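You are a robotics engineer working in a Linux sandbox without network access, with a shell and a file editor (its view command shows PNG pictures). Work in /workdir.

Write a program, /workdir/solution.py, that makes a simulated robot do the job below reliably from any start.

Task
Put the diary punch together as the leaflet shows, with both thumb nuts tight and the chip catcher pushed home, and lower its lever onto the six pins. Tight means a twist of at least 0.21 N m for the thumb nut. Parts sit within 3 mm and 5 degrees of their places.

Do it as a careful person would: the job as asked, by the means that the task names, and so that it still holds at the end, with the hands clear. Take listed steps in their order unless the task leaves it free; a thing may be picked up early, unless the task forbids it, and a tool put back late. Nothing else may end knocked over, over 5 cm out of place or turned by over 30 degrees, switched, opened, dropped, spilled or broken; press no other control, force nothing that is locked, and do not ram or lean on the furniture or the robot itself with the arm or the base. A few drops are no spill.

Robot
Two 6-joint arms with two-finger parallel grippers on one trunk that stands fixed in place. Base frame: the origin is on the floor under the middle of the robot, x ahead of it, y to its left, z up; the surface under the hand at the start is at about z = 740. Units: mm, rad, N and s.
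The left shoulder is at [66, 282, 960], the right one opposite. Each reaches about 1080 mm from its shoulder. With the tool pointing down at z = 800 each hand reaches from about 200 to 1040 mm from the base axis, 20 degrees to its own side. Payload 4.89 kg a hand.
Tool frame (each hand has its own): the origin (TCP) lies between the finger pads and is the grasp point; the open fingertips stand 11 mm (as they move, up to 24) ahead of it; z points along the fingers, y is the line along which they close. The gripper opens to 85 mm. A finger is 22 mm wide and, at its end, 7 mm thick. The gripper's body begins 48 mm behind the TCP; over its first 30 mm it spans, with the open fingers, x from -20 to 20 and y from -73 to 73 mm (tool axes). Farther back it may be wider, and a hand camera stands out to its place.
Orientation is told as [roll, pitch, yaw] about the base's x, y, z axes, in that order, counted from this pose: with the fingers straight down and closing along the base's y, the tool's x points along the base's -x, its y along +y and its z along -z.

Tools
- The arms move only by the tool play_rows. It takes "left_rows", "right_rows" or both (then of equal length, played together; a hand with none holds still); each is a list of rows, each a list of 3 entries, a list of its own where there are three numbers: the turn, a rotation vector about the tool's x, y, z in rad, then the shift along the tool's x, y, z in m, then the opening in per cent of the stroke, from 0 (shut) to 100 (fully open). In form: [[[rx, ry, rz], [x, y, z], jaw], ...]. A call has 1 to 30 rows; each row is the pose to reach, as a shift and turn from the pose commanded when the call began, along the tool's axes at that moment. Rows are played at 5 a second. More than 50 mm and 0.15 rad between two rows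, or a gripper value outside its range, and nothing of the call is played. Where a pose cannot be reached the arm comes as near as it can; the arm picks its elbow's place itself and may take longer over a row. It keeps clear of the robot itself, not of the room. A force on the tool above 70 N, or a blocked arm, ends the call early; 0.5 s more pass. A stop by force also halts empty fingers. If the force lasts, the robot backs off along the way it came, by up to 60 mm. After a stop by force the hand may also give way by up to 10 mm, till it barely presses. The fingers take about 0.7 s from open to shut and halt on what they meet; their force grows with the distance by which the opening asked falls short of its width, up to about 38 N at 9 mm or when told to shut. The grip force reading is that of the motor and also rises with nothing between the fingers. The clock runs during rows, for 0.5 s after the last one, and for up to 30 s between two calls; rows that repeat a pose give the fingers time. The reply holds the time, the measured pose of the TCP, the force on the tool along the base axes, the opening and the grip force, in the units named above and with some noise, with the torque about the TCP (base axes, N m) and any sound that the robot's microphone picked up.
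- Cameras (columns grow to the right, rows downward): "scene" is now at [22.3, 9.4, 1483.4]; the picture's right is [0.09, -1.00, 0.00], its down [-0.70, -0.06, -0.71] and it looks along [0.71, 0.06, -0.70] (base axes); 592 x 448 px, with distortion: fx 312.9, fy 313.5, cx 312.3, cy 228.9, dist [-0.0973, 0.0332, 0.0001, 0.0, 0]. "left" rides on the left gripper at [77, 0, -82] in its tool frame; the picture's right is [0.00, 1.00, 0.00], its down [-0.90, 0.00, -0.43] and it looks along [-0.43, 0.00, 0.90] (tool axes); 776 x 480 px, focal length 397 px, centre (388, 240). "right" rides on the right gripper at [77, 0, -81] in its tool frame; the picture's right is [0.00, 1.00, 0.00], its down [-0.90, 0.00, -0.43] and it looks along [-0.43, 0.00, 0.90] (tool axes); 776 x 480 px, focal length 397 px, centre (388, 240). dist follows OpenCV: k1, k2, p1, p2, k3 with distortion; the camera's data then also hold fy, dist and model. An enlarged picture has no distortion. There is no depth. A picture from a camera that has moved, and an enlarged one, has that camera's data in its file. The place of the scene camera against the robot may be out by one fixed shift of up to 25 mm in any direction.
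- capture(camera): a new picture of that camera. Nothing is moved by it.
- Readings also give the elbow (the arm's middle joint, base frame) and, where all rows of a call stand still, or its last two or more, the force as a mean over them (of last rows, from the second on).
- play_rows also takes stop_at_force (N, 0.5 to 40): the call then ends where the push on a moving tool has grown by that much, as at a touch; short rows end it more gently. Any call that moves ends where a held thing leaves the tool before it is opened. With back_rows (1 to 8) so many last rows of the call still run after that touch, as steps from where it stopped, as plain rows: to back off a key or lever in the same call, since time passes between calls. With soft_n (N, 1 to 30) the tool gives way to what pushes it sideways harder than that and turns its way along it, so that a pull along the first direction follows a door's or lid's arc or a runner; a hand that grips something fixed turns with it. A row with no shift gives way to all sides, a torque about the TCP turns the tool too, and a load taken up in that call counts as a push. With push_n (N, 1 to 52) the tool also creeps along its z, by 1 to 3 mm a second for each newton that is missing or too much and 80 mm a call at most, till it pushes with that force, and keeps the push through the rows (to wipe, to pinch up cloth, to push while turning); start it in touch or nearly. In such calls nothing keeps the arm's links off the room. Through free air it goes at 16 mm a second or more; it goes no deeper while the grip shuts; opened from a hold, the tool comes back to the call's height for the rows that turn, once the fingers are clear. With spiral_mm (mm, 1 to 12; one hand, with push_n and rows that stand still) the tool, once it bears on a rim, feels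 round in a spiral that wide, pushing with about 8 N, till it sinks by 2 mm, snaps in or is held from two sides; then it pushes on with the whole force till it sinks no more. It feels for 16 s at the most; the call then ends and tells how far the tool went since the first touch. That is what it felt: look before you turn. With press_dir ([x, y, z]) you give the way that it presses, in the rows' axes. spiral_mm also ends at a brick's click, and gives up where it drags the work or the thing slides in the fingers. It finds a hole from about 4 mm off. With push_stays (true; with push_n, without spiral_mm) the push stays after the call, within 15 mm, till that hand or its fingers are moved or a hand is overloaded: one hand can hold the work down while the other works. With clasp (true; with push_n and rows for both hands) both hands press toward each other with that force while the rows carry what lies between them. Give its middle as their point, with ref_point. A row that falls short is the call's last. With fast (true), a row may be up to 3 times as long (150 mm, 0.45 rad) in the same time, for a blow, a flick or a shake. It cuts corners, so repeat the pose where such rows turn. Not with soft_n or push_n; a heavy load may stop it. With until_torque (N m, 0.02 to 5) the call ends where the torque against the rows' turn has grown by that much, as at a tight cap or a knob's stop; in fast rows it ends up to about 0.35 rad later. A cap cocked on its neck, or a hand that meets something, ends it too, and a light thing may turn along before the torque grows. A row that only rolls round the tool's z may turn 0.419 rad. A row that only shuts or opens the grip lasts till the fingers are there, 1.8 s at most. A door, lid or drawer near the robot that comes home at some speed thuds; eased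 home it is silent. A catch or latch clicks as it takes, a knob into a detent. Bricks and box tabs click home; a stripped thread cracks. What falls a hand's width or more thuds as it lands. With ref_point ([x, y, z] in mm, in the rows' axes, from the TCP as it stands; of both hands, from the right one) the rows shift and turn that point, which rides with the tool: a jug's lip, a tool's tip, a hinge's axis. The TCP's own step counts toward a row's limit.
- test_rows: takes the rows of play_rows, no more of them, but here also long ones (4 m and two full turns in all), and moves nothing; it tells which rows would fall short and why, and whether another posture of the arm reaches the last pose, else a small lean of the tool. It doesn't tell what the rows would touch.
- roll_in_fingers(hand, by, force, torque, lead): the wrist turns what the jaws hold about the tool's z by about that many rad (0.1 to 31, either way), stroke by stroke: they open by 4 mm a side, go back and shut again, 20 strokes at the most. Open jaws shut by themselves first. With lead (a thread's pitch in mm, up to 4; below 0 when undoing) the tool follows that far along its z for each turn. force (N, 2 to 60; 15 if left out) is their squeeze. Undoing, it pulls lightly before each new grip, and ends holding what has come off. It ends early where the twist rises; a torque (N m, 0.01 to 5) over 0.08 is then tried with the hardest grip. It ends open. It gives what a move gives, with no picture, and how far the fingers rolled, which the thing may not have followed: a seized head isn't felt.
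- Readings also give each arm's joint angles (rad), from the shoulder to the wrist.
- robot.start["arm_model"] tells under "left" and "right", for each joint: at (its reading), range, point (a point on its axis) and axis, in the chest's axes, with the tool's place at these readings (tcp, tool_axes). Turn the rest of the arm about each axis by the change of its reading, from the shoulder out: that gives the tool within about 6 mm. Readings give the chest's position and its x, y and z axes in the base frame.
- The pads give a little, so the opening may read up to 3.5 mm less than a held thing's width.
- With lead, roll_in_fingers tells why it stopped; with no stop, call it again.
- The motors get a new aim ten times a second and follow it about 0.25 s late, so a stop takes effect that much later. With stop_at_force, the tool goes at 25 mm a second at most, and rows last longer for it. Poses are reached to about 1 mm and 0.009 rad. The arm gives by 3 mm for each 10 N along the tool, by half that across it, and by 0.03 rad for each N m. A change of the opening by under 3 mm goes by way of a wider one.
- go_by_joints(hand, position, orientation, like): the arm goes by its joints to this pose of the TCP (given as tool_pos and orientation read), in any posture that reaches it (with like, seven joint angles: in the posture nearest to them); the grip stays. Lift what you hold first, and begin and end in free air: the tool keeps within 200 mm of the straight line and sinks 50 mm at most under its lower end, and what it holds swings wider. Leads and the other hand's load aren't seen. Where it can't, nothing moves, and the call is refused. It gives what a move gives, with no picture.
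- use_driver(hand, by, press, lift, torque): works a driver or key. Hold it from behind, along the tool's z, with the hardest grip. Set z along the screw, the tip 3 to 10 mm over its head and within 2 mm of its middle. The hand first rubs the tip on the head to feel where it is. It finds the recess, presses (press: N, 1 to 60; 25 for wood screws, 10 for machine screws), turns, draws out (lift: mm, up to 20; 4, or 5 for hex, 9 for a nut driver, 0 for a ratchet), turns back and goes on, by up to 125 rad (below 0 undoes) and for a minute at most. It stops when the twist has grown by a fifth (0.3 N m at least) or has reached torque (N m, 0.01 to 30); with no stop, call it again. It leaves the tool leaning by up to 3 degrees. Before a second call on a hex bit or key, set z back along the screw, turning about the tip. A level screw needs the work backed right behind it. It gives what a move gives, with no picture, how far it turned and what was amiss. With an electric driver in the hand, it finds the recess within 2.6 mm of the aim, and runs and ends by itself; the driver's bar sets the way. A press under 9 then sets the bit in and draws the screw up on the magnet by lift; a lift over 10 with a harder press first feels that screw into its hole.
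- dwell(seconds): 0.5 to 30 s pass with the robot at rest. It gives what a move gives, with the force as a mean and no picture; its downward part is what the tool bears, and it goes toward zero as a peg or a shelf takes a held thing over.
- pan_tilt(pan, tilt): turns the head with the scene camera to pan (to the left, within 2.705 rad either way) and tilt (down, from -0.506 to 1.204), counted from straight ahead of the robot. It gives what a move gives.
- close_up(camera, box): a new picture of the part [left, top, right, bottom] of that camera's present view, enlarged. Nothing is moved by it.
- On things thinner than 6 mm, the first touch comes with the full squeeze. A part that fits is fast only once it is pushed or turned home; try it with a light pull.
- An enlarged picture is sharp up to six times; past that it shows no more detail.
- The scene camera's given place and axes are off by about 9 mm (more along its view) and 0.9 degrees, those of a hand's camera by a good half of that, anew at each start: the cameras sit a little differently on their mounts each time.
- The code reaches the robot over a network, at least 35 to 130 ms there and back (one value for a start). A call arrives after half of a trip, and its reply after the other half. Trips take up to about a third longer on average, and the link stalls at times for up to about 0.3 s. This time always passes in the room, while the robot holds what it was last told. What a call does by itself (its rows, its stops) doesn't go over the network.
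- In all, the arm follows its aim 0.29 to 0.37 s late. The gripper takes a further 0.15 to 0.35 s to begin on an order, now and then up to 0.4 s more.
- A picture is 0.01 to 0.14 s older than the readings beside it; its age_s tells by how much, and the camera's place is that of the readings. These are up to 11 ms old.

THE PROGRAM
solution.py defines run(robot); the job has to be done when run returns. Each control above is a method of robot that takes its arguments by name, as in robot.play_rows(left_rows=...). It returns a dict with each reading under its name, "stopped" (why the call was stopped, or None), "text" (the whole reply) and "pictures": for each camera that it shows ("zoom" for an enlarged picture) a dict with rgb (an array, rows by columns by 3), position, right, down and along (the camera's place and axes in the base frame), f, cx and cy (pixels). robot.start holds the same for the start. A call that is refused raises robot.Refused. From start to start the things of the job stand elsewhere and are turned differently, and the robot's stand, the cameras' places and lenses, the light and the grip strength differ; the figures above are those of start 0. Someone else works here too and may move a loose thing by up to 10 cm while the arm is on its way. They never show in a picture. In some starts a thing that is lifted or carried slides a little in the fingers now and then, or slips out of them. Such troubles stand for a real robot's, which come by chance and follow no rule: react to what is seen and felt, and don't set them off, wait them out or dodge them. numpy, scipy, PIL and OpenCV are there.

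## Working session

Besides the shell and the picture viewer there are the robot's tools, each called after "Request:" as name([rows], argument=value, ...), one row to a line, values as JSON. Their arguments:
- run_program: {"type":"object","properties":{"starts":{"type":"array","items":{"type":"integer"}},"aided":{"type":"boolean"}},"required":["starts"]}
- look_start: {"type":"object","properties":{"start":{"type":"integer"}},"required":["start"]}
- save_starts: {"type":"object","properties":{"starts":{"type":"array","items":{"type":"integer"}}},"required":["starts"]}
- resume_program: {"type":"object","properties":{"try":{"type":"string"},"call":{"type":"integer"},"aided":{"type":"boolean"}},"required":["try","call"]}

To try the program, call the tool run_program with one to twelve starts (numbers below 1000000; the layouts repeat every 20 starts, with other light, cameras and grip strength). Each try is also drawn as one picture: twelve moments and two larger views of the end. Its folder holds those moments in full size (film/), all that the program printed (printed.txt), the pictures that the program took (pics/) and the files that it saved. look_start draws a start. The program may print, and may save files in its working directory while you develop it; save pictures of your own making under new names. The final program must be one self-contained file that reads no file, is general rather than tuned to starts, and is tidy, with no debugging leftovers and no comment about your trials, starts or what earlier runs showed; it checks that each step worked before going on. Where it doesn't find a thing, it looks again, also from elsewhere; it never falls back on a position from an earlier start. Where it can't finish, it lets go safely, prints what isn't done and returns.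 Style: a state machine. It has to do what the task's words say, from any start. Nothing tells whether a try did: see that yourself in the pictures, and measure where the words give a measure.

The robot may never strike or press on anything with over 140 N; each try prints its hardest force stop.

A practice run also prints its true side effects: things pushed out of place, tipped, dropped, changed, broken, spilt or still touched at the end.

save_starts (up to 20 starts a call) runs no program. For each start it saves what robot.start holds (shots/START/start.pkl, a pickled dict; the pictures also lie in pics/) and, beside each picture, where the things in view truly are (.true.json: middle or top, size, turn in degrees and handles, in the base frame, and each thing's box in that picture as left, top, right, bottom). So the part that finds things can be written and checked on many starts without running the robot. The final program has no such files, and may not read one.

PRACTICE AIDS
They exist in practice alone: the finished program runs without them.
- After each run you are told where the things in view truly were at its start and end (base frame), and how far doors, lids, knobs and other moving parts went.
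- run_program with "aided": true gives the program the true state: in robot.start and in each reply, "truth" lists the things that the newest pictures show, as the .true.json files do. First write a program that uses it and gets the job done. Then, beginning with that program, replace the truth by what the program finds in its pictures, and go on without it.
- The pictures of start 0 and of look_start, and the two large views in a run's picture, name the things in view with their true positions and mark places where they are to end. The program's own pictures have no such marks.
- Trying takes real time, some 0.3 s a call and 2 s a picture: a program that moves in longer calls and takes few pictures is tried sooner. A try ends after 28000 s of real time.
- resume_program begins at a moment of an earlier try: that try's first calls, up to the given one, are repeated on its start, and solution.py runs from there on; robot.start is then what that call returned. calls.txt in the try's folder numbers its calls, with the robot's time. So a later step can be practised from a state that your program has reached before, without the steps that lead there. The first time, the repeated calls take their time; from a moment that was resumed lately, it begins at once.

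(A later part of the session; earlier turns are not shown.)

```bash
cd /workdir; cat src/f_bench.py
```

```text
# --------------------------------------------------------------------------
# Getting about, looking and handling
# --------------------------------------------------------------------------

# Distance, pitch and the left hand's yaw of the views that things are looked at in.
CALIBRATION_VIEWS = ((320, 0.1, 0), (270, 0.15, -1.5), (270, -0.65, -0.2), (280, -0.1, 0.7))
SEAT_VIEWS = ((230, -0.4, 0), (220, 0.1, 0), (220, -0.2, -1.2))
STRAY_VIEWS = ((230, 0, 1.3), (230, 0, 0), (230, -0.1, -1.4))
# Places round the punch to look over, with the left hand's yaw.
SEARCH_PLACES = ((-35, 230, 0), (-35, -230, 0), (-170, 0, 0), (0, 260, -1.0), (0, -260, -1.0),
                 (0, -40, -1.3), (-140, 380, 0), (-140, -380, 0))
TABLE_SPAN = (-260, 240)        # ahead of the punch's middle, as far as a hand reaches


class Obstacle:
    """A convex solid, as a hand that comes from above meets it."""

    def __init__(self, solid):
        corners = cv2.convexHull(solid[:, :2].astype(np.float32))[:, 0]
        self.outward = unit((np.roll(corners, -1, 0) - corners)[:, ::-1] * (1, -1))
        self.offsets = (self.outward * corners).sum(1)
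        self.top = solid[:, 2].max() - 1.5

    def room(self, points):
        """How far those points stay out of it that are lower than its top."""
        low = points[points[:, 2] < self.top, :2]
        return (low @ self.outward.T - self.offsets).max(1).min(initial=np.inf)


def hand_points(opening):
    """Points on the fingers, the gripper's body and its camera, in the tool's frame."""
    half, tip = opening / 2, fingertip(opening)
    fingers = [box_corners((-11, 0, 11), (-half - thick, -half, half, half + thick), [tip - back])
               for back, thick in ((0, 8), (16, 11), (38, 32))]
    return np.vstack(fingers + [box_corners((-20, 20), np.linspace(-73, 73, 7), [-48]),
                                CAMERA_AT + box_corners((-15, 15), (-25, 0, 25), [0])])


class Bench:
    """The two hands at the table, and what they know of it."""

    def __init__(self, robot):
        self.robot = robot
        self.arms = [Arm(robot, 'right'), Arm(robot, 'left')]
        self.working = None
        self.hold = None
        self.punch = None
        self.stands = []
        self.loose = defaultdict(list)
        self.last_seen = {}
        self.seated = []
        self.bumps = []

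    # Getting about

    def raised(self, tool, height=TRAVEL_HEIGHT):
        table = TABLE_Z if self.punch is None else self.punch[2, 3]
        return shifted(tool, Z * max(0, table + height - tool[2, 3]))

    def corner(self, tool, other):
        """The way between two poses keeps in front of the lever from here on, if the first lies behind it."""
        if self.punch is None or tool[0, 3] <= self.punch[0, 3]:
            return tool
        ahead, aside, _ = tool[:3, 3] - self.punch[:3, 3]
        nearest = np.sign(aside) * min(abs(aside), LEVER_BERTH)
        passing = np.median([aside, nearest, other[1, 3] - self.punch[1, 3]])
        return shifted(tool, (-ahead, passing - aside, 0))

    def beyond(self, points, foot):
        """How far these points reach through a wall that leans back from a line across the table."""
        ahead, _, height = (points - self.punch[:3, 3]).T
        return np.max(ahead - foot - LEANING_BACK * height)

    def way_to(self, arm, target, height=TRAVEL_HEIGHT):
        start, end = (arm.within_reach(self.raised(tool, height)) for tool in (arm.aim, target))
        way = [start, self.corner(start, end), self.corner(end, start), end, target]
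        if abs(tool_yaw(start) - tool_yaw(end)) > 2.4:
            way.insert(2, pose(blend(way[1], way[2], 0.5)[:3, 3] - 60 * X, tool_axes()))
        elif gap(start, end)[0] < 90:
            del way[1:3]
        return way

    def travel(self, arm, target, height=TRAVEL_HEIGHT):
        """Takes a hand to a pose over the top of all that stands on the table."""
        if self.working not in (arm, None):
            self.park(self.working)
        self.working = arm
        arm.move(*self.way_to(arm, target, height))

    def park(self, arm):
        arm.opening = STROKE
        arm.move(*self.way_to(arm, pose((540, arm.side * 430, 1000), tool_axes())))
        self.working = None

    def nearer_arm(self, point):
        return max(self.arms, key=lambda arm: arm.spare_reach(pose(point, tool_axes())))

    # Looking

    def look_at(self, arm, point, distance, pitch, yaw, around=None):
        """A picture of a point; from farther back where the reach is short or the lever in the way."""
        for lean in np.arange(0, 0.9, 0.04):
            axes = turn(-Y * lean) @ tool_axes(pitch, yaw * arm.side)
            tool = pose(point - axes @ (CAMERA_AT + distance * (1 + lean) * CLEAR_SIGHT), axes)
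            reach = min(arm.spare_reach(tool), arm.spare_reach(self.raised(tool)))
            if reach > 20 and self.beyond(tool[:3, 3], LEVER_FOOT) < -HAND_RADIUS:
                arm.opening = STROKE
                self.travel(arm, tool)
                return arm.look(around)
        raise Setback('the %s hand cannot reach a place to look from' % arm.name)

    def calibrate(self, arm):
        """Measures the punch, and with it how this hand's camera sits on its mount."""
        views = []
        for viewpoint in CALIBRATION_VIEWS:
            views.append(self.look_at(arm, place(self.punch, (-15, 0, 20)), *viewpoint))
            if len(views) == 1:
                guesses = spot(views[0], PUNCH, self.punch[:3, 3], 300, 1)
                if not guesses:
                    raise Setback('the punch is not where the head saw it')
                self.punch = guesses[0]
        sighting = measure(views, PUNCH, self.punch, (10, 10, 5, 0, 0, 0.05), 14, calibrate=True)
        if not sighting:
            raise Setback('the %s hand does not make out the punch' % arm.name)
        arm.mount = arm.mount @ sighting.mount_error
        self.punch = sighting.frame

    def on_table(self, point):
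        return np.array([point[0], point[1], self.punch[2, 3]])

    def is_in_reach(self, point):
        return TABLE_SPAN[0] < point[0] - self.punch[0, 3] < TABLE_SPAN[1]

    def on_the_punch(self):
        """Solids round the open lever and the parts that are in place on top."""
        return ([place(self.punch, solid) for solid in OPEN_LEVER]
                + [place(seat.frame, seat.part.bulk) for seat in self.seated if seat.part is not CATCHER_PART])

    def overview(self, point, yaw):
        """A picture of the table round a point, and its middle."""
        point = self.on_table((min(point[0], self.punch[0, 3]), point[1]))
        return self.look_at(self.nearer_arm(point), point, 380, 0.2, yaw), point

    def overviews(self, part):
        """Overviews of more and more of the table, from where such a part was last seen."""
        last = self.last_seen.get(part, self.punch)[:3, 3]
        places = [(place(self.punch, (x, y, 0)), yaw) for x, y, yaw in SEARCH_PLACES]
        places.sort(key=lambda entry: np.linalg.norm(entry[0] - last))
        return (self.overview(point, yaw) for point, yaw in [(last, 0)] + places)

    def note_loose(self, part, view, middle):
        found = all_standing(view, part.thing, middle + Z * part.floor, part.count + 3)
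        known = [old for old in self.loose[part] if all(gap(old, new)[0] > 15 for new in found)]
        self.loose[part] = found + known

    def note_stands(self):
        """The die plate's block and the pins' rack are known from what is on them."""
        self.stands = [place(frame, UNDER_DIE) for frame in self.loose[DIE_PART]]
        if self.loose[PIN_PART]:
            pins = np.array([frame[:2, 3] for frame in self.loose[PIN_PART]], np.float32)
            middle, size, angle = cv2.minAreaRect(pins)
            corners = cv2.boxPoints((middle, tuple(side + 2 * RACK_MARGIN for side in size), angle))
            self.stands.append(np.array([self.on_table(corner) + Z * RACK_TOP for corner in corners]))

    def obstacles(self):
        """All that is known to stand on the table, and the table itself."""
        table = box_corners((-900, 900), (-900, 900), [0])
        solids = [place(self.punch, solid) for solid in PUNCH_SOLIDS + STUDS + [table]]
        solids += [place(frame, part.bulk) for part in PARTS for frame in self.loose[part]]
        solids += [place(seat.frame, solid) for seat in self.seated if seat.part is CATCHER_PART
                   for solid in CATCHER_SOLIDS]
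        return [Obstacle(solid) for solid in solids + self.on_the_punch() + self.stands]

    def bumps_near(self, tool):
        """How often the fingers have met something on their way to about this pose."""
        return sum(np.dot(gap(tool, bump), (0.15, 2)) < 1 for bump in self.bumps)

    def lies_free(self, part, frame):
        """Whether a flat part can be taken as it lies, in the way that it is put in."""
        grasp = part.grasps[0]
        tools = [frame @ upright((0, 0, 0), yaw) @ grasp.tool for yaw in part.turns]
        hand = place(tools[0], hand_points(grasp.opening))
        return (frame[2, 2] > RIGHT_WAY_UP and not any(map(self.bumps_near, tools))
                and min(obstacle.room(hand) for obstacle in self.obstacles()) > 1.5)

    def next_loose(self, part):
        """Where such a part was last seen; if nowhere, the table is looked over for it."""
        self.loose[part].sort(key=lambda frame: gap(frame, self.punch)[0])
        self.last_seen[part] = self.loose[part].pop(0) if self.loose[part] else self.recover_flat(part)
        return self.last_seen[part]

    def three_views(self, point, around):
        arm = self.nearer_arm(point)
        return [self.look_at(arm, point, *viewpoint, around) for viewpoint in STRAY_VIEWS]

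    def search_flat(self, part):
        """Looks the table over for a flat part, which may lie at a slant or have rolled over."""
        looks = (part.thing, *part.other_looks)
        for view, middle in self.overviews(part):
            for floor in flat_things(view, looks, middle):
                if self.is_in_reach(floor[:3, 3]):
                    views = self.three_views(floor[:3, 3] + 20 * Z, part.surroundings(floor))
                    frame = flat_pose(views, looks, floor)
                    if frame is not None:
                        self.last_seen[part] = frame
                        return frame
        raise Setback('no loose %s is to be seen' % part.thing.name)

    def recover_flat(self, part):
        """Finds a flat part. A bar that has rolled over or is hemmed in is laid on the free table first."""
        frame = self.search_flat(part)
        if part is not CATCHER_PART and not self.lies_free(part, frame):
            for held, goal in laying_out(part, frame):
                frame = self.shift(held, frame, self.punch @ goal)
            self.last_seen[part] = frame
            frame = self.search_flat(part)
        if frame[2, 2] < RIGHT_WAY_UP:
            raise Setback('the %s has not come the right way up' % part.thing.name)
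        return frame

    def measure_round(self, thing, point):
        """The pose of a round thing about here, seen from three sides, or None."""
        point = self.on_table(point)
        views = self.three_views(point + 20 * Z, point + box_corners((-55, 55), (-55, 55), (0, 40)))
        return round_pose([view.without(self.on_the_punch()) for view in views], thing, point)

    def search_stray(self, stray):
        """Looks the table over for a round part, however it lies."""
        thing, ruled_out = stray.fallen.thing, []
        for view, middle in self.overviews(stray.standing):
            for point in round_things(view.without(self.on_the_punch()), thing, middle + Z * RACK_TOP):
                is_new = all(np.linalg.norm(point - other) > 25 for other in ruled_out)
                if is_new and self.is_in_reach(point):
                    frame = self.measure_round(thing, point)
                    if frame is not None:
                        self.last_seen[stray.standing] = frame
                        return frame
                    ruled_out.append(point)
        raise Setback('no loose %s is to be seen' % thing.name)

    def examine(self, seats, from_here=False):
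        """Where each seat's part is seen to be. Looks from elsewhere too while one is amiss."""
        around = np.vstack([seat.part.surroundings(seat.frame) for seat in seats])
        middle = around.mean(0) + 20 * Z
        arm = self.working if from_here else self.nearer_arm(middle)
        frames = dict.fromkeys(seats)
        for viewpoint in [None] * from_here + list(SEAT_VIEWS):
            view = self.look_at(arm, middle, *viewpoint, around) if viewpoint else arm.look(around)
            for seat in seats:
                frame = None if seat.holds(frames[seat]) else seat.find(view)
                frames[seat] = frames[seat] if frame is None else frame
            if all(seat.holds(frames[seat]) for seat in seats):
                break
        return frames

    # Handling

    def choose_grasp(self, part, found, goal):
        """The hand, the part's turn and the grasp that leave the most reach and room."""
        obstacles = self.obstacles()
        leaflet = LEAFLET_FOOT + max(0, self.beyond(place(found, part.bulk), LEAFLET_FOOT))

        def merit(arm, frame, grasp):
            pick, put = frame @ grasp.tool, goal @ grasp.tool
            lean = max(np.arccos(np.clip(-tool[2, 2], -1, 1)) for tool in (pick, put))
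            if lean > 1.2:
                return -1000 * lean
            reach = min(arm.spare_reach(self.raised(tool)) for tool in (pick, put))
            wrung = max(abs(tool_yaw(tool)) for tool in (pick, put))
            hand = place(pick, hand_points(grasp.opening))
            room = min(obstacle.room(hand) for obstacle in obstacles)
            own_side = arm.side * (found[1, 3] - self.punch[1, 3]) > 0
            return (3 * min(reach, 20) - 100 * max(wrung - 2.5, 0) + 30 * own_side - 4 * gap(pick, put)[1]
                    + 10 * np.clip(room - 1.5, -8, 0) + np.clip(room, 0, 10) - 40 * self.bumps_near(pick)
                    - 2 * max(self.beyond(hand, leaflet), 0) - 30 * lean - grasp.cost)

        return max(((arm, found @ upright((0, 0, 0), yaw), grasp) for arm in self.arms
                    for yaw in part.turns for grasp in part.grasps_for(arm)), key=lambda option: merit(*option))

    def sight_again(self, part, frame, walls):
        if not part.watched:
            return frame
        view = self.working.look(part.surroundings(frame)).without(walls)
        frame = resting_near(view, part.thing.roughly(), frame)
        if frame is None:
            raise Setback('the %s is no longer where it was seen' % part.thing.name)
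        return frame

    def take(self, part, found, seat):
        """Closes a hand on a part, in a way that suits this seat."""
        arm, frame, grasp = self.choose_grasp(part, found, seat.frame)
        closing = (frame @ grasp.tool)[:3, 1]
        up = unit(Z - closing * closing[2])
        arm.opening = grasp.opening
        top = place(frame, part.bulk)[:, 2].max() - self.punch[2, 3]
        self.travel(arm, shifted(frame @ grasp.tool, 60 * up), max(TRAVEL_HEIGHT, top + 55))
        frame = self.sight_again(part, frame, seat.walls)
        tool = frame @ grasp.tool
        arm.move(shifted(tool, 45 * up))
        if arm.feel(-45 * up, 6) and arm.tool[2, 3] > tool[2, 3] + 2:
            self.bumps.append(tool)
            raise Setback('the fingers met something on the way to the %s' % part.thing.name)
        if gap(self.sight_again(part, frame, seat.walls), frame)[0] > 3:
            raise Setback('the %s has been moved' % part.thing.name)
        arm.grip(0)
        left_free = change_of(inverse(arm.tool) @ tool) * (1, 0, 1, 0, 1, 0)
        self.hold = Hold(part, arm, grasp, nudge(left_free) @ inverse(grasp.tool), frame)
        self.hold.check()

    def carry(self, frame):
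        """Lifts what is held and takes it to a pose, no higher than the things near its way need."""
        hold, arm = self.hold, self.hold.arm
        arm.move(shifted(arm.aim, 40 * Z), step=15)
        hold.check()
        target = hold.tool_for(frame)
        load = np.vstack([place(hold.offset, hold.part.bulk), hand_points(arm.width)])
        obstacles = [obstacle for obstacle in self.obstacles() if obstacle.top < self.punch[2, 3] + TRAVEL_HEIGHT]
        for height in np.linspace(50, TRAVEL_HEIGHT, 13):
            way = self.way_to(arm, target, height)
            swept = np.vstack([place(tool, load) for tool in arm.rows_to(way[:-1], 12, 0.1)])
            swept = swept[len(load) * (len(arm.rows_to(way[:1], 12, 0.1)) - 1):]
            if min(obstacle.room(swept - CLEARANCE * Z) for obstacle in obstacles) > CLEARANCE:
                break
        arm.move(*way, step=25)

    def line_up(self, seat):
        """Holds the part just before the start of its last run."""
        hold = self.hold
        start = hold.tool_for(seat.before(seat.run + 4))
        hold.arm.move(shifted(start, Z * (hold.arm.aim[2, 3] - start[2, 3])), shifted(start, 6 * Z), step=10)
        if seat.way @ Z:
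            hold.arm.move(start, step=10)
            hold.arm.settle(start, hold.offset[:3, 3])
        else:
            hold.arm.settle(shifted(start, 6 * Z), hold.offset[:3, 3])
            hold.arm.feel(-10 * Z, 3, step=3)
            hold.arm.move(shifted(hold.arm.aim, 1.5 * Z))
        hold.check()

    def push_home(self, seat):
        """Runs the part in by feel, round in a spiral if it catches on a rim. Backs off if it stays out."""
        hold, start = self.hold, self.hold.arm.aim
        hold.arm.feel(seat.way * (seat.short_by(hold.frame) + 6), hold.part.touch, step=3)
        if seat.short_by(hold.frame) > seat.slack and seat.way @ Z:
            hold.arm.search_hole(1.7 * hold.part.touch, 4)
        hold.check()
        is_home = seat.short_by(hold.frame) <= seat.slack
        if not is_home:
            hold.arm.move(start, step=5, free=False)
        return is_home

    def put_in(self, seat):
        """Brings what is held before its seat, looks how it is held, and runs it in. Tries twice."""
        for _ in range(2):
            self.carry(shifted(seat.before(seat.run), 25 * Z - 32 * self.punch[:3, 0]))
            self.hold.follow_slide()
            seat.tried = True
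            self.line_up(seat)
            if self.push_home(seat):
                return
        raise Setback('the %s does not go in' % seat.part.thing.name)

    def let_go(self, opening=None):
        """Opens the working hand and draws it back along its fingers."""
        arm, hold, self.hold = self.working, self.hold, None
        arm.grip(opening or hold.grasp.opening)
        arm.move(shifted(arm.aim, -55 * arm.aim[:3, 2]), step=20)

    def seen_at(self, seat):
        """The pose of a part that has been left in this seat or short of it, or None."""
        return self.examine([seat])[seat] if seat.tried else None

    def fit(self, seat, part):
        """Brings a part into its seat and sees that it is there."""
        there = self.seen_at(seat)
        if not seat.holds(there):
            if there is None:
                self.take(part, self.next_loose(part), seat)
                self.put_in(seat)
            else:
                self.take(seat.part, there, seat)
                self.push_home(seat)
            self.let_go()
            if not seat.holds(self.examine([seat], from_here=True)[seat]):
                raise Setback('the %s is not seen in its place' % seat.part.thing.name)
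        self.seated.append(seat)

    def lower(self, most):
        """Lowers what is held till it rests on something."""
        self.hold.arm.feel(-most * Z, self.hold.part.touch, step=3)

    def set_down(self, frame):
        """Puts what is held down at this pose, by feel, and lets go."""
        seat = Seat(self.hold.part, frame, -Z, run=RACK_TOP - PIN_IN_RACK)
        self.carry(seat.before(40))
        self.line_up(seat)
        self.lower(seat.run + 10)
        self.let_go()

    def shift(self, part, frame, goal):
        """Takes a part from one pose and puts it down in another, which it gives."""
        self.take(part, frame, Seat(part, goal, -Z, run=0))
        self.set_down(goal)
        return goal

    def free_the_hand(self):
        """After a setback: puts back what is held, or else down where it is, and lets go."""
        arm = self.working
        if self.hold and self.hold.is_gripped():
            with suppress(Setback, self.robot.Refused):
                self.set_down(self.hold.origin)
                return
        if self.hold and self.hold.is_gripped():
            with suppress(Setback, self.robot.Refused):
                self.lower(arm.tool[2, 3] - self.punch[2, 3])
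        if arm:
            with suppress(Setback, self.robot.Refused):
                self.let_go(float(np.clip(arm.width + 12, arm.opening, STROKE)))
```

```bash
cd /workdir; cat src/g_job.py src/e_parts.py
```

```text
# --------------------------------------------------------------------------
# The job
# --------------------------------------------------------------------------

class State(Enum):
    FIND_PUNCH = 'find the punch'
    CATCHER = 'push the chip catcher home'
    DIE = 'lay the die plate on'
    GUIDE = 'lay the pin guide on'
    STRAY_NUT = 'pick up a stray thumb nut'
    SET_NUT = 'set the thumb nuts on the studs'
    TIGHTEN_NUT = 'tighten the thumb nuts'
    STRAY_PIN = 'pick up a stray pin'
    PINS = 'put the pins in'
    INSPECT = 'look the punch over'
    LEVER = 'lower the lever'
    DONE = 'done'


class Job:
    """The state machine. A state's method does one step, checks it and names the next state."""

    def __init__(self, robot):
        self.robot = robot
        self.bench = Bench(robot)
        self.state = State.FIND_PUNCH
        self.steps = {
            State.FIND_PUNCH: self.find_punch,
            State.CATCHER: lambda: self.fit(self.catcher, State.DIE),
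            State.DIE: lambda: self.fit(self.die, State.GUIDE),
            State.GUIDE: lambda: self.fit(self.guide, State.SET_NUT),
            State.STRAY_NUT: lambda: self.pick_up_stray(STRAY_NUT, State.SET_NUT),
            State.SET_NUT: self.set_nut_on,
            State.TIGHTEN_NUT: self.tighten_nut,
            State.STRAY_PIN: lambda: self.pick_up_stray(STRAY_PIN, State.PINS),
            State.PINS: self.put_pin_in,
            State.INSPECT: self.inspect,
            State.LEVER: self.lower_lever,
        }
        self.setbacks_in_a_row = 0
        self.built = False

    def run(self):
        setbacks = 0
        while (self.state is not State.DONE and self.setbacks_in_a_row < SETBACKS_A_STEP
               and setbacks < SETBACKS_IN_ALL):
            try:
                self.state = self.steps[self.state]()
                self.setbacks_in_a_row = 0
            except (Setback, self.robot.Refused) as setback:
                print('Setback in "%s": %s.' % (self.state.value, setback))
                self.setbacks_in_a_row += 1
                setbacks += 1
                self.bench.free_the_hand()
                if self.state is State.TIGHTEN_NUT:
                    self.state = State.SET_NUT
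        self.leave()

    def leave(self):
        if self.bench.working:
            with suppress(Setback, self.robot.Refused):
                self.bench.park(self.bench.working)
        states = list(State)
        left = [state.value for state in states[states.index(self.state):-1]
                if state not in (State.STRAY_NUT, State.STRAY_PIN)]
        print('Not done: %s.' % '; '.join(left) if left else 'The punch is together and its lever is down.')

    def find_punch(self):
        bench = self.bench
        for arm in bench.arms:
            bench.park(arm)
        if self.setbacks_in_a_row:
            self.robot.pan_tilt(pan=(0.0, 0.4, -0.4)[self.setbacks_in_a_row % 3], tilt=0.75)
        view = View(self.robot.capture(camera='scene')['pictures']['scene'])
        guesses = spot(view, PUNCH, np.array([750, 0, TABLE_Z]), 480, 1)
        if not guesses:
            raise Setback('the head does not see the punch')
        bench.punch = guesses[0]
        for arm in bench.arms:
            bench.calibrate(arm)
            view, middle = bench.overview(place(bench.punch, (-35, arm.side * 230, 0)), 0)
            for part in PARTS:
                bench.note_loose(part, view.without(bench.on_the_punch()), middle)
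        bench.note_stands()
        self.lay_out_seats(bench.punch)
        return State.CATCHER

    def lay_out_seats(self, punch):
        def from_above(part, y, z, rim):
            return Seat(part, punch @ pose((0, y, z)), -Z, run=rim - z)

        self.catcher = Seat(CATCHER_PART, punch @ pose((CATCHER_HOME, 0, PLATE_TOP)), punch[:3, 0], run=80,
                            slack=2, walls=[place(punch, wall) for wall in TUNNEL_WALLS])
        self.die = from_above(DIE_PART, 0, BLOCK_TOP, STUD_TOP)
        self.guide = from_above(GUIDE_PART, 0, BLOCK_TOP + DIE_THICK, STUD_TOP)
        self.nuts = [from_above(NUT_PART, y, GUIDE_TOP, STUD_TOP) for y in (-STUD_Y, STUD_Y)]
        self.pins = [from_above(PIN_PART, y, PIN_SEAT, GUIDE_TOP) for y in PIN_HOLES_Y[::-1]]
        self.nuts_to_do = [replace(seat, slack=seat.run + 3) for seat in self.nuts]
        self.pins_to_do = list(self.pins)

    def fit(self, seat, then):
        self.bench.fit(seat, seat.part)
        return State.INSPECT if self.built and then is State.DIE else then

    def fit_round(self, seat, stray):
        """Fits a round part. Tells whether one was known to be at hand."""
        bench = self.bench
        part = stray.laid if bench.loose[stray.laid] else stray.standing
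        if not bench.loose[part] and bench.seen_at(seat) is None:
            return False
        bench.fit(seat, part)
        return True

    def pick_up_stray(self, stray, then):
        """Finds a round part that is not where it was, and makes it ready to be taken."""
        bench, thing = self.bench, stray.fallen.thing
        frame = bench.search_stray(stray)
        if frame[2, 2] > UPRIGHT:
            bench.loose[stray.standing].append(frame)
            return then
        for goal in stray.stages(frame, bench.punch):
            bench.last_seen[stray.standing] = bench.shift(stray.fallen, frame, goal)
            frame = bench.measure_round(thing, place(goal, Z * thing.level))
            if not lies_near(frame, goal):
                raise Setback('the %s has not stayed where it was laid' % thing.name)
        bench.loose[stray.laid].append(frame)
        return then

    def set_nut_on(self):
        return State.TIGHTEN_NUT if self.fit_round(self.nuts_to_do[0], STRAY_NUT) else State.STRAY_NUT

    def tighten_nut(self):
        bench, seat = self.bench, replace(self.nuts_to_do[0], slack=3)
        arm = bench.nearer_arm(seat.frame[:3, 3])

        def over_nut(yaw, height=30.5):
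            return pose(place(seat.frame, Z * height), tool_axes(0, yaw - 0.4 * arm.side))

        arm.opening = NUT_OPENING
        bench.travel(arm, over_nut(1.5, 60))
        if arm.feel(-29.5 * Z, 4):
            raise Setback('the fingers met something on the way to the stud')
        self.run_nut_down(arm, over_nut)
        twist = self.twist_nut(arm, over_nut)
        arm.grip(NUT_OPENING)
        arm.move(over_nut(0), swing=0.4)
        bench.let_go(NUT_OPENING)
        if twist < TIGHT_ENOUGH:
            raise Setback('the thumb nut took only %.2f N m' % twist)
        if not seat.holds(bench.examine([seat], from_here=True)[seat]):
            raise Setback('the thumb nut is not down on the pin guide')
        self.nuts_to_do.pop(0)
        return State.SET_NUT if self.nuts_to_do else State.PINS

    @staticmethod
    def run_nut_down(arm, over_nut):
        """Turns the nut with a light grip, half a turn a stroke, till it is snug."""
        end = over_nut(-1.5, 29.6)
        for _ in range(20):
            arm.move(over_nut(1.5), swing=0.4, rest=3)
            arm.grip(NUT_WIDTH - 2.5)
            stopped = arm.play(arm.rows_to([end], 10, 0.4) + [end], until_torque=SNUG)
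            arm.grip(NUT_OPENING)
            if stopped:
                arm.take_aim_from_reading()
                if 'torque' in stopped:
                    return
        raise Setback('the thumb nut does not come down')

    @staticmethod
    def twist_nut(arm, over_nut):
        """Turns on in small steps with the hardest grip. Gives the highest twist that was felt."""
        arm.move(over_nut(0.8), swing=0.4, rest=3)
        arm.grip(0)
        twist = 0.0
        for yaw in np.arange(0.7, -1.5, -0.1):
            arm.move(over_nut(yaw), swing=0.04, rest=0)
            twist = max(twist, arm.moment[2])
            if twist >= (TIGHTEN_TO if yaw > -0.75 else TIGHT_ENOUGH):
                break
        return twist

    def put_pin_in(self):
        if not self.pins_to_do:
            return State.INSPECT
        if not self.fit_round(self.pins_to_do[0], STRAY_PIN):
            return State.STRAY_PIN
        self.pins_to_do.pop(0)
        return State.PINS

    def inspect(self):
        """Before the lever comes down: is all still in its place?"""
        self.built = True
        frames = self.bench.examine([self.catcher] + self.nuts + self.pins)
        amiss = [seat for seat, frame in frames.items() if not seat.holds(frame)]
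        if not amiss:
            return State.LEVER
        self.nuts_to_do = [replace(seat, slack=seat.run + 3, tried=True) for seat in self.nuts if seat in amiss]
        self.pins_to_do = [seat for seat in self.pins if seat in amiss]
        self.state = (State.CATCHER if self.catcher in amiss else
                      State.SET_NUT if self.nuts_to_do else State.PINS)
        raise Setback('the %s is no longer seen in its place' % amiss[0].part.thing.name)

    def lever_angle(self, arm, expected):
        """The lever's angle, if its handle is seen near the expected one, or None."""
        hinge = self.bench.punch @ pose(HINGE)
        guess = hinge @ pose(axes=turn(Y * expected))
        handle = place(guess, -X * 0.7 * HANDLE_RADIUS)
        for pitch, yaw in ((-0.8, 0), (-0.8, -0.4)) if expected else ((-0.2, 0), (-0.4, -0.8)):
            view = self.bench.look_at(arm, handle, 330, pitch, yaw)
            seen = best_sighting([view], LEVER, [guess], (0.5, 0.5, 0.5, 0, 0.05, 0), 8)
            if seen is not None:
                return change_of(inverse(hinge) @ seen)[4]
        return None

    def lower_lever(self):
        bench = self.bench
        arm = bench.nearer_arm(bench.punch[:3, 3])
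        angle = self.lever_angle(arm, LEVER_OPEN)
        if angle is not None:
            self.swing_lever(arm, angle)
        angle = self.lever_angle(arm, 0.0)
        if angle is None or abs(angle) > np.radians(3):
            raise Setback('the lever is not seen resting on the pins')
        return State.DONE

    def swing_lever(self, arm, angle):
        """Leads the handle down between loosely closed fingers, till the pins bear it."""
        bench = self.bench
        along = unit((0.45, -0.75 * arm.side, -0.48))

        def at_handle(angle):
            outward = turn(Y * angle) @ -X
            across = unit(along * (outward @ along) - outward)
            axes = np.array([across, np.cross(along, across), along]).T
            return bench.punch @ pose(HINGE + HANDLE_RADIUS * outward - 2 * along, axes)

        def lead(start, end, force):
            return arm.play([at_handle(angle) for angle in np.linspace(start, end, 25)[1:]], stop_at_force=force)

        beside = at_handle(angle) @ pose(-70 * Z)
        arm.opening = 60
        arm.move(pose(place(bench.punch, (-15, 120 * arm.side, 310)), beside[:3, :3]), beside)
        if arm.feel(70 * beside[:3, 2], 5):
            raise Setback('the fingers met something on the way to the handle')
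        arm.grip(26)
        nearly_down = np.radians(5)
        halfway = (angle + nearly_down) / 2
        if lead(angle, halfway, 15) or lead(halfway, nearly_down, 15):
            raise Setback('the lever meets something on its way down')
        lead(nearly_down, np.radians(-4), 3)
        bench.let_go(50)


def run(robot):
    Job(robot).run()
# --------------------------------------------------------------------------
# The parts and their seats
# --------------------------------------------------------------------------

@dataclass
class Grasp:
    """A way for the right hand to hold a part."""
    tool: np.ndarray            # in the part's frame
    width: float
    opening: float
    cost: float = 0.0


@dataclass(eq=False)
class Part:
    """A kind of loose part, and how it is handled."""
    thing: Thing
    bulk: np.ndarray
    grasps: list
    touch: float                # the force at which it counts as having met something
    count: int = 1
    floor: float = 0.0          # how high over the table it is kept
    turns: tuple = (0.0,)       # about its z, that leave it the same
    mirrored: bool = True       # whether the left hand's grasps mirror the right one's
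    watched: bool = True        # whether the hand's camera can see it on the way down
    when_held: Thing = None
    other_looks: tuple = ()     # when it has rolled over

    def grasps_for(self, arm):
        if arm.side < 0 or not self.mirrored:
            return self.grasps
        return [replace(grasp, tool=MIRROR @ grasp.tool @ MIRROR) for grasp in self.grasps]

    def surroundings(self, frame):
        """Corners of a box round the part, to enlarge a picture to."""
        low, high = self.bulk.min(0) - 12, self.bulk.max(0) + 12
        return place(frame, box_corners(*zip(low, high)))


def pinching(point, lean=0.0, yaw=0.0):
    axes = tool_axes(-lean, yaw)
    return pose(point - PINCH * axes[:, 2], axes)


def bar_bulk(thickness):
    return box_corners(BAR_SIDES, np.linspace(*BAR_ENDS, 9), (0, thickness))


CATCHER_PART = Part(CATCHER, box_corners((-55, -11, 33), np.linspace(-60, 60, 5), (0, 21)),
                    [Grasp(pinching((-48.5, 0, 11), lean=0.3), 18, 36)], touch=15)
DIE_PART = Part(DIE, bar_bulk(DIE_THICK), [Grasp(pinching((0, 0, 6), yaw=np.pi / 2), 30, 40)],
                touch=6, floor=DIE_REST, turns=(0, np.pi), other_looks=(DIE_ON_EDGE,))
GUIDE_PART = Part(GUIDE, bar_bulk(GUIDE_THICK), [Grasp(pinching((0, 0, 10), yaw=np.pi / 2), 30, 40)],
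                  touch=6, turns=(0, np.pi), other_looks=(GUIDE_ON_SIDE, GUIDE_ON_BACK))
NUT_PART = Part(NUT, cylinder(14, (0, NUT_HEIGHT)),
                [Grasp(pinching((0, 0, 12), 0.3, 0.5), NUT_WIDTH, NUT_OPENING)],
                touch=4, count=2, turns=np.arange(-1.5, 1.6, 0.25))
PIN_PART = Part(PIN, cylinder(6.5, (0, PIN_LENGTH)), [Grasp(pinching((0, 0, 39), 0.35, np.pi / 2), 12, 28)],
                touch=3, count=6, floor=PIN_IN_RACK, when_held=HELD_PIN)
PARTS = (CATCHER_PART, DIE_PART, GUIDE_PART, NUT_PART, PIN_PART)


def laying_out(part, frame):
    """How a bar gets from where it fell to lie free: steps of a way to hold it and a pose to let it go in.

    From its side it is tipped so far that it settles on its underside. From its back
    it is stood on end, and taken again by the other face.
    """
    thickness = part.thing.level
    middle = Z * (thickness + GUIDE_FOOT * (part is GUIDE_PART)) / 2
    half = thickness - middle[2]

    def step(roll, above, lean, width, tipping):
        grasps = [Grasp(pose(middle, turn(Y * roll)) @ pinching((x, y, above), lean, np.pi / 2),
                        width, width + 10, 4 * abs(x) + abs(y) / 2)
                  for x, y in product((0, -3, 3), (0, -20, 20, -40, 40))]
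        held = replace(part, grasps=grasps, mirrored=False, watched=False)
        return held, upright(BAR_PLACE, np.pi) @ tipped_bar(thickness, tipping)

    if frame[2, 2] > RIGHT_WAY_UP:
        return [step(0, half - 3, 0, 30, 0 * X)]
    if frame[2, 2] > -0.7:
        return [step(np.pi / 2, 10, 0, 2 * half, -0.7 * Y)]
    return [step(np.pi, 4, np.pi / 4, 30, -X * np.pi / 2), step(0, 2, np.pi / 4, 30, 0 * X)]


@dataclass(eq=False)
class Stray:
    """How a round part that has fallen over is stood up again.

    It is taken as it lies and laid on the free table. From there a hand that leans
    far over takes it anew, in a way that lets it be put in upright.
    """
    standing: Part
    fallen: Part
    laid: Part
    laid_at: np.ndarray         # in the punch's frame

    def stages(self, frame, punch):
        """The poses that it is put down in. Turning it from its head to its side takes room."""
        laid, middle = punch @ self.laid_at, pose(Z * self.laid.thing.level)
        on_its_head = laid @ middle @ pose(axes=turn(-X * np.pi / 2)) @ inverse(middle)
        if lies_near(frame, laid):
            return []
        if frame[2, 2] < -0.9 and gap(frame, on_its_head)[0] > 45:
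            return [on_its_head, laid]
        return [laid]


def lies_near(frame, goal):
    """Whether a round part lies about here, and points about this way."""
    return frame is not None and gap(frame, goal)[0] < 45 and frame[:3, 2] @ goal[:3, 2] > 0.9


def across(downhill, along, lean, spin=0.0):
    """A grasp across a tilted round part. At a lean of 90 degrees it stands square to its axis."""
    return pinching((0, downhill, along), lean, np.pi / 2) @ upright((0, 0, 0), spin)


def endwise_grasps(length, downhill):
    """Grasps by the two ends, for a part that lies along a wall."""
    steps = np.arange(-3, 4)
    return [Grasp(across(downhill, length / 2, np.pi / 2, spin + skew) @ pose(X * aside),
                  length, length + 11, 14 + 10 * abs(skew) + abs(aside))
            for spin, skew, aside in product((-np.pi / 2, np.pi / 2), steps / 10, steps * 2.5)
            if abs(aside) + abs(skew) * length / 2 < 11.5]


def also_leaning(grasps):
    """These grasps, and the same with the fingers tipped onto one corner or the other."""
    def tipped(grasp, way):
        tip = fingertip(grasp.width) * Z
        onto_corner = pose(tip + 3 * way * X, turn(-0.5 * way * Y)) @ pose(-tip - 11 * way * X)
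        return replace(grasp, tool=grasp.tool @ onto_corner)

    return grasps + [tipped(grasp, way) for grasp in grasps for way in (-1, 1)]


def stray(part, lying, grasps, leaning_grasp, axis_height, rise):
    laid = replace(part, thing=lying, grasps=[leaning_grasp], turns=(0.0,), mirrored=False,
                   when_held=part.when_held or part.thing)
    fallen = replace(laid, grasps=grasps, turns=np.arange(8) * np.pi / 4, watched=False)
    return Stray(part, fallen, laid, tilted(lying, ROUND_PLACE + Z * axis_height, unit((-0.63, 0.78, rise))))


def stray_pin():
    leaning = Grasp(across(-6.9, 38.8, 0.61), 12, 26)
    choices = product((0, np.pi), (41, 46, 31, 22, 13), (0, -0.3, 0.3), (0, -4, 4))
    grasps = [Grasp(across(-0.8, along, np.pi / 2, spin + skew) @ pose(Y * aside),
                    11 if along > 40 else 9, 24, abs(along - 41) / 8 + 15 * abs(skew) + abs(aside))
              for spin, along, skew, aside in choices]
    grasps = also_leaning(grasps) + endwise_grasps(PIN_LENGTH, 1.9) + [leaning]
    return stray(PIN_PART, LYING_PIN, grasps, leaning, 6.0, 0.04)


def stray_nut():
    leaning = Grasp(across(-1.2, 12, 0.61), NUT_WIDTH, NUT_OPENING)
    grasps = [Grasp(across(1, along, np.pi / 2, spin), NUT_WIDTH, NUT_OPENING, abs(along - 11.5))
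              for spin, along in product((0, np.pi), (11.5, 5, 18))]
    upside_down = [Grasp(across(1, 4.6, 2.18), NUT_WIDTH, NUT_OPENING),
                   Grasp(across(0, 10, np.pi), NUT_WIDTH, NUT_OPENING)]
    grasps = also_leaning(grasps) + endwise_grasps(NUT_HEIGHT, 1.0) + upside_down
    return stray(NUT_PART, LYING_NUT, grasps, leaning, 13.3, 0.0)


STRAY_PIN, STRAY_NUT = stray_pin(), stray_nut()


@dataclass(eq=False)
class Seat:
    """Where a part is to end, after a last straight run along `way`."""
    part: Part
    frame: np.ndarray
    way: np.ndarray
    run: float
    slack: float = 3.0          # how far short of the end it may stay
    walls: tuple = ()           # solids that hide some of it there
    tried: bool = False         # whether a part has been brought to it yet

    def before(self, distance):
        return shifted(self.frame, -distance * self.way)

    def short_by(self, frame):
        return (self.frame[:3, 3] - frame[:3, 3]) @ self.way

    def holds(self, frame):
        if frame is None:
            return False
        short = self.short_by(frame)
        aside, askew = gap(self.before(short), frame)
        return -3 < short < self.slack and aside < 3 and askew < np.radians(5)

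    def find(self, view):
        """The part's pose, if the picture shows it in this seat or on its last run."""
        views, thing = [view.without(self.walls)], self.part.thing
        spread = (*(1 + 3 * np.abs(self.frame[:3, :3].T @ self.way)), 0, 0, 0.01)
        frame = best_sighting(views, thing, [self.frame], spread, 4)
        if not self.holds(frame):
            guesses = [self.before(distance) for distance in np.arange(0, self.run + 4, 4)]
            frame = best_sighting(views, thing, guesses, spread, 4)
        on_its_run = replace(self, slack=self.run + 4).holds(frame)
        return frame if on_its_run else None


@dataclass(eq=False)
class Hold:
    """A part in a hand."""
    part: Part
    arm: Arm
    grasp: Grasp
    offset: np.ndarray          # its pose in the tool's frame
    origin: np.ndarray          # where it was taken from

    @property
    def frame(self):
        return self.arm.tool @ self.offset

    def tool_for(self, frame):
        return frame @ inverse(self.offset)

    def is_gripped(self):
        return abs(self.arm.width - self.grasp.width) < 5.5

    def check(self):
        if not self.is_gripped():
            raise Setback('the %s is not between the fingers' % self.part.thing.name)

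    def follow_slide(self):
        """Looks whether the part has slid or tilted between the pads, and allows for it."""
        self.check()
        views = [self.arm.look(self.part.surroundings(self.frame))]
        thing, pads = self.part.when_held or self.part.thing, self.arm.tool @ pose(Z * PINCH)
        spread = (3, 0.3, 3, 0.005, 0.1, 0.005)
        seen = best_sighting(views, thing, [self.frame], spread, 6, pads)
        if seen is None:
            slides = [nudge((x, 0, z, 0, tilt, 0)) for x, z, tilt in product((-6, 0, 6), (0, 6), (-0.2, 0, 0.2))]
            guesses = [pads @ slide @ inverse(pads) @ self.frame for slide in slides]
            seen = best_sighting(views, thing, guesses, spread, 4, pads)
        if seen is not None:
            distance, angle = gap(seen, self.frame)
            if distance > 1.5 or angle > np.radians(3):
                self.offset = inverse(self.arm.tool) @ seen
```

```bash
cd /workdir; sed -n 165,260p runs/039_start101/log.txt | cut -c1-220; echo; grep -n -B22 -A14 "passed its limit" runs/039_start102/log.txt | cut -c1-260 | head -70
```

```text
   610.4 push_home True [-1.5 -1.9 -1.2] [-0.1  1.4 -0.6]
 pic 48 call 308 t 613.6 PINS examine right
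    see pin 1 [813.5  39.7 789.2] d [-1.5 -0.4  0.2] 0.0 sup [0.97, 0.81] err [-0.5  0.7  0.2] tilt 0
   613.6 choose_grasp right yaw 1.58 1.57 lean 0.35 w 12 cost 0.0 reach 145 76
 pic 49 call 310 t 617.2 PINS sight_again right
    see pin 1 [ 809.9 -210.3  745. ] d [0.1 0.3 0. ] 0.1 sup [0.72, 0.91] err [-0.1 -0.3  0. ] tilt 0
 pic 50 call 313 t 621.1 PINS sight_again right
    see pin 1 [ 809.6 -209.4  745.1] d [-0.4  0.9  0.1] 0.2 sup [0.59, 0.85] err [-0.4  0.6  0.1] tilt 0
   622.9 take pin w 12.0 42.0
   SLIP ['put_in', 'carry', 'move', 'play'] 624.6 [810.0, -217.4, 841.9] 12.0 -> 627.1 [801.6, -139.9, 899.1] 0.2 18
   stop: 627.1 stopped in row 9 (right hand): the held thing left the tool; the commanded pose is now the measured one
   sound: 627.1 ['heard: thud']
PRINT 627.1 Setback in "put the pins in": the part slipped out of the fingers.
   630.2 choose_grasp right yaw 1.57 1.57 lean 0.35 w 12 cost 0.0 reach 96 76
 pic 51 call 320 t 633.5 PINS sight_again right
    see pin 1 [ 859.6 -210.4  745. ] d [-0.6  0.3  0.1] 0.0 sup [0.75, 0.84] err [-0.4 -0.4  0. ] tilt 0
 pic 52 call 323 t 637.5 PINS sight_again right
    see pin 1 [ 859.7 -209.6  745.1] d [0.1 0.8 0.1] 0.0 sup [0.58, 0.79] err [-0.3  0.4  0.1] tilt 0
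   639.2 take pin w 11.9 42.4
 pic 53 call 327 t 645.3 PINS follow_slide right
    see pin 1 [782.7  23.  831.9] d [-0.2  0.4  0.4] 0.5 sup [0.88, 0.57, 0.59] err [-0.3  1.   0.9] tilt 0
   stop: 663.3 stopped in row 2 (right hand): it sank and bears again, or is held from two sides; the commanded pose is now t
   663.3 search_hole SPIRAL [814.4  15.5 844.9]
   663.3 push_home True [ 0.1  2.3 -0.5] [-0.8 -0.8  0.4]
 pic 54 call 337 t 666.7 PINS examine right
    see pin 1 [814.2  20.6 789. ] d [-0.7 -0.5 -0. ] 0.0 sup [0.93, 0.75] err [0.2 0.6 0. ] tilt 0
 pic 55 call 339 t 671.3 STRAY_PIN overview right
 pic 56 call 341 t 675.5 STRAY_PIN measure_round right
 pic 57 call 343 t 679.2 STRAY_PIN measure_round right
 pic 58 call 345 t 683.0 STRAY_PIN measure_round right
    see pin 146 [ 769.2 -277.1  744.7] d [-27.5  31.   38.1] 98.3 sup [0.82, 0.65] err [-15.8  16.9   7.7] tilt 88
   683.0 measure_round [ 795.1 -305.6  759.6] (array([ 784.9, -294.6,  745.4]), [0.67, -0.74, 0.03]) [([785.0, -294.0, 746.0], 88)]
   683.0 choose_grasp right yaw -0.84 2.25 lean 0.03 w 11 cost 0.0 reach 160 220
   704.8 take pin w 11.9 41.7
   SLIP ['set_down', 'carry', 'move', 'play'] 706.5 [796.9, -307.1, 805.6] 11.9 -> 713.5 [694.4, -190.8, 806.7] 0.0 30
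   stop: 713.5 stopped in row 30 (right hand): the held thing left the tool; the commanded pose is now the measured one
PRINT 713.5 Setback in "pick up a stray pin": the part slipped out of the fingers.
 pic 59 call 355 t 722.3 STRAY_PIN overview right
 pic 60 call 357 t 726.5 STRAY_PIN measure_round right
 pic 61 call 359 t 730.1 STRAY_PIN measure_round right
 pic 62 call 361 t 734.0 STRAY_PIN measure_round right
    see pin 146 [ 681.2 -184.8  744.9] d [-26.7  31.4  38.3] 98.6 sup [0.91, 0.66] err [-14.8  18.2   5.9] tilt 88
   734.0 measure_round [ 709.4 -216.7  759.6] (array([ 696.3, -202.8,  745.5]), [0.64, -0.77, 0.03]) [([696.0, -203.0, 746.0], 88)]
   734.0 choose_grasp right yaw -0.87 2.25 lean 0.03 w 11 cost 0.0 reach 223 220
   756.2 take pin w 12.1 41.2
   SLIP ['set_down', 'carry', 'move', 'play'] 757.8 [708.0, -216.7, 805.5] 12.1 -> 761.0 [645.7, -201.8, 805.8] 0.0 30
   stop: 761.0 stopped in row 13 (right hand): the held thing left the tool; the commanded pose is now the measured one
PRINT 761.0 Setback in "pick up a stray pin": the part slipped out of the fingers.
 pic 63 call 371 t 766.8 STRAY_PIN overview right
 pic 64 call 373 t 771.1 STRAY_PIN measure_round right
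 pic 65 call 375 t 774.7 STRAY_PIN measure_round right
 pic 66 call 377 t 778.5 STRAY_PIN measure_round right
    see pin 146 [ 733.8 -254.1  744.9] d [41.4 -6.2 39.8] 173.3 sup [0.89, 0.68] err [22.8 -3.1  8.9] tilt 88
   778.5 measure_round [ 689.3 -246.9  759.6] (array([ 710.6, -250.8,  745.3]), [-0.99, 0.14, 0.02]) [([711.0, -251.0, 746.0], 88)]
   778.5 choose_grasp right yaw -0.14 -0.90 lean 0.02 w 11 cost 0.0 reach 237 220
   799.1 take pin w 12.1 41.7
 pic 67 call 394 t 818.8 STRAY_PIN measure_round right
 pic 68 call 396 t 822.4 STRAY_PIN measure_round right
 pic 69 call 398 t 826.3 STRAY_PIN measure_round right
    see pin 146 [ 719.1 -221.8  744.6] d [ 26.5 -32.4  38. ] 143.2 sup [0.9, 0.72] err [ 14.1 -17.8   8.6] tilt 87
   826.3 measure_round [ 694.  -189.9  746.6] (array([ 704.5, -203.4,  745.3]), [-0.62, 0.78, 0.03]) [([705.0, -204.0, 745.0], 87)]
   826.3 choose_grasp right yaw 2.24 1.57 lean 0.93 w 12 cost 0.0 reach 283 114
 pic 70 call 400 t 839.8 PINS sight_again right
    see pin 1 [ 718.8 -221.8  744.6] d [-0.3  0.   0. ] 0.1 sup [0.88, 0.68] err [ 13.8 -17.8   8.6] tilt 87
 pic 71 call 403 t 843.7 PINS sight_again right
    see pin 1 [ 718.6 -221.7  744.7] d [-0.2  0.   0.1] 0.1 sup [0.92, 0.8] err [ 13.6 -17.7   8.7] tilt 87
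   845.5 take pin w 11.5 41.7
   SLIP ['put_in', 'carry', 'move', 'play'] 847.2 [685.0, -180.7, 803.9] 11.5 -> 849.8 [699.6, -157.1, 909.8] 0.1 24
   stop: 849.8 stopped in row 10 (right hand): the held thing left the tool; the commanded pose is now the measured one
   sound: 849.8 ['heard: thud']
PRINT 849.8 Setback in "put the pins in": the part slipped out of the fingers.
   sound: 851.3 ['heard: thud, thud']
 pic 72 call 410 t 859.5 STRAY_PIN overview right
 pic 73 call 412 t 861.7 STRAY_PIN overview right
 pic 74 call 414 t 865.0 STRAY_PIN overview right
 pic 75 call 416 t 868.6 STRAY_PIN overview right
 pic 76 call 419 t 876.3 STRAY_PIN overview left
 pic 77 call 421 t 880.5 STRAY_PIN overview left
 pic 78 call 423 t 884.1 STRAY_PIN overview left
 pic 79 call 425 t 887.3 STRAY_PIN overview left
 pic 80 call 427 t 891.0 STRAY_PIN overview left
PRINT 891.0 Setback in "pick up a stray pin": no loose pin is to be seen.
 pic 81 call 432 t 900.2 STRAY_PIN overview right
 pic 82 call 434 t 902.4 STRAY_PIN overview right
 pic 83 call 436 t 905.6 STRAY_PIN overview right
 pic 84 call 438 t 909.2 STRAY_PIN overview right
 pic 85 call 441 t 917.0 STRAY_PIN overview left
 pic 86 call 443 t 921.2 STRAY_PIN overview left
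 pic 87 call 445 t 924.8 STRAY_PIN overview left
 pic 88 call 447 t 928.0 STRAY_PIN overview left
 pic 89 call 449 t 931.6 STRAY_PIN overview left
PRINT 931.6 Setback in "pick up a stray pin": no loose pin is to be seen.
 pic 90 call 454 t 940.9 STRAY_PIN overview right
 pic 91 call 456 t 943.1 STRAY_PIN overview right
 pic 92 call 458 t 946.3 STRAY_PIN overview right
 pic 93 call 460 t 949.9 STRAY_PIN overview right

41- pic 15 call 46 t 101.5 DIE sight_again left
42-    see die plate 1 [889.9 289.9 752.9] d [-0.5  0.6  0.3] 0.0 sup [0.96, 0.98] err [-0.1 -0.1  0.9] tilt 0
43- pic 16 call 49 t 105.5 DIE sight_again left
44-    see die plate 1 [889.9 290.1 753.1] d [0.  0.2 0.2] 0.0 sup [0.87, 0.93] err [-0.1  0.1  1.1] tilt 0
45-   107.2 take die plate w 30.0 25.2
46- pic 17 call 53 t 113.5 DIE follow_slide left
47-    see die plate 1 [782.3  49.5 838.4] d [-0.2 -0.4 -0. ] 0.1 sup [0.7, 0.97] err [ 0.3 -0.5  1.4] tilt 0
48-   125.8 push_home True [-0.1  0.2  0.6] [ 0.3  0.3 -2.3]
49- pic 18 call 63 t 128.8 DIE examine left
50-    see die plate 1 [814.5  49.6 777.3] d [-0.3  0.2  0.8] 0.0 sup [0.76, 0.99] err [-0.5 -0.4  1.3] tilt 0
51-   128.8 choose_grasp left yaw -1.52 -1.57 lean 0.00 w 30 cost 0.0 reach 133 62
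52- pic 19 call 65 t 132.9 GUIDE sight_again left
53-    see pin guide 1 [817.3 294.1 741. ] d [-0.3  0.6  0.4] 0.0 sup [0.96, 1.0] err [0.3 0.1 1. ] tilt 0
54- pic 20 call 68 t 136.9 GUIDE sight_again left
55-    see pin guide 1 [817.2 293.9 741.1] d [-0.1 -0.2  0.1] 0.0 sup [0.93, 0.99] err [ 0.2 -0.1  1.1] tilt 0
56-   138.6 take pin guide w 30.2 26.2
57- pic 21 call 72 t 144.5 GUIDE follow_slide left
58-    see pin guide 1 [782.3  49.4 838.3] d [-0.2  0.1  0.1] 0.2 sup [0.94, 1.0] err [0.3 0.4 1.3] tilt 0
59-   156.2 push_home True [-0.2  0.1  0.7] [ 0.1  0.1 -1.6]
60- pic 22 call 82 t 159.4 GUIDE examine left
61-    see pin guide 1 [814.2  49.6 786.6] d [-0.6  0.2  1. ] 0.1 sup [0.91, 1.0] err [0.2 0.6 1.6] tilt 0
62-   159.4 choose_grasp left yaw -0.25 -0.50 lean 0.30 w 27.0 cost 0.0 reach 38 107
63:   stop: 164.1 stopped in row 20 (left hand): the force on the tool passed its limit at 75 N (the readings are from after the
64:PRINT 164.1 Setback in "set the thumb nuts on the studs": the left arm was stopped: stopped in row 20 (left hand): the force on the tool passed its limit at 75 N (the readings are from after the stop); the commanded pose is now the measured one.
65-   168.1 choose_grasp right yaw 0.50 0.50 lean 0.30 w 27.0 cost 0.0 reach 256 134
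66- pic 23 call 88 t 178.6 SET_NUT sight_again right
67-    see thumb nut 1 [ 731.7 -145.5  740.4] d [ 0.1 -0.2 -0. ] 0.2 sup [0.82, 1.0] err [-0.3 -0.5  0.4] tilt 0
68- pic 24 call 91 t 182.6 SET_NUT sight_again right
69-    see thumb nut 1 [ 732.1 -145.   740.4] d [0.4 0.5 0. ] 0.0 sup [0.77, 1.0] err [ 0.1 -0.   0.4] tilt 0
70-   184.3 take thumb nut w 26.3 26.0
71- pic 25 call 95 t 189.4 SET_NUT follow_slide right
72-    see thumb nut 1 [782.4 -28.4 840.2] d [ 0.1 -0.2  0.9] 0.0 sup [0.97, 1.0] err [-0.6 -0.4  1.2] tilt 0
73-   196.7 push_home True [-0.5 -0.4  7.5] [-0.3  0.  -0.8]
74- pic 26 call 103 t 199.9 SET_NUT examine right
75-    NOT thumb nut 1 [814.6 -28.8 805.2] d [-0.1 -0.2 -0.3] 0.0 sup [0.21, 0.06] err [-0.4 -0.8 -6.8] tilt 0
76-    see thumb nut 3 [814.4 -28.8 813.7] d [-0.3 -0.2  8.2] 0.0 sup [0.96, 1.0] err [-0.6 -0.8  1.7] tilt 0
77-     stroke 27.3 6.3 [1.  0.4 2.1] 0.03 False
78-     stroke 27.9 8.0 [ 0.   0.8 -0.2] -0.01 False
```

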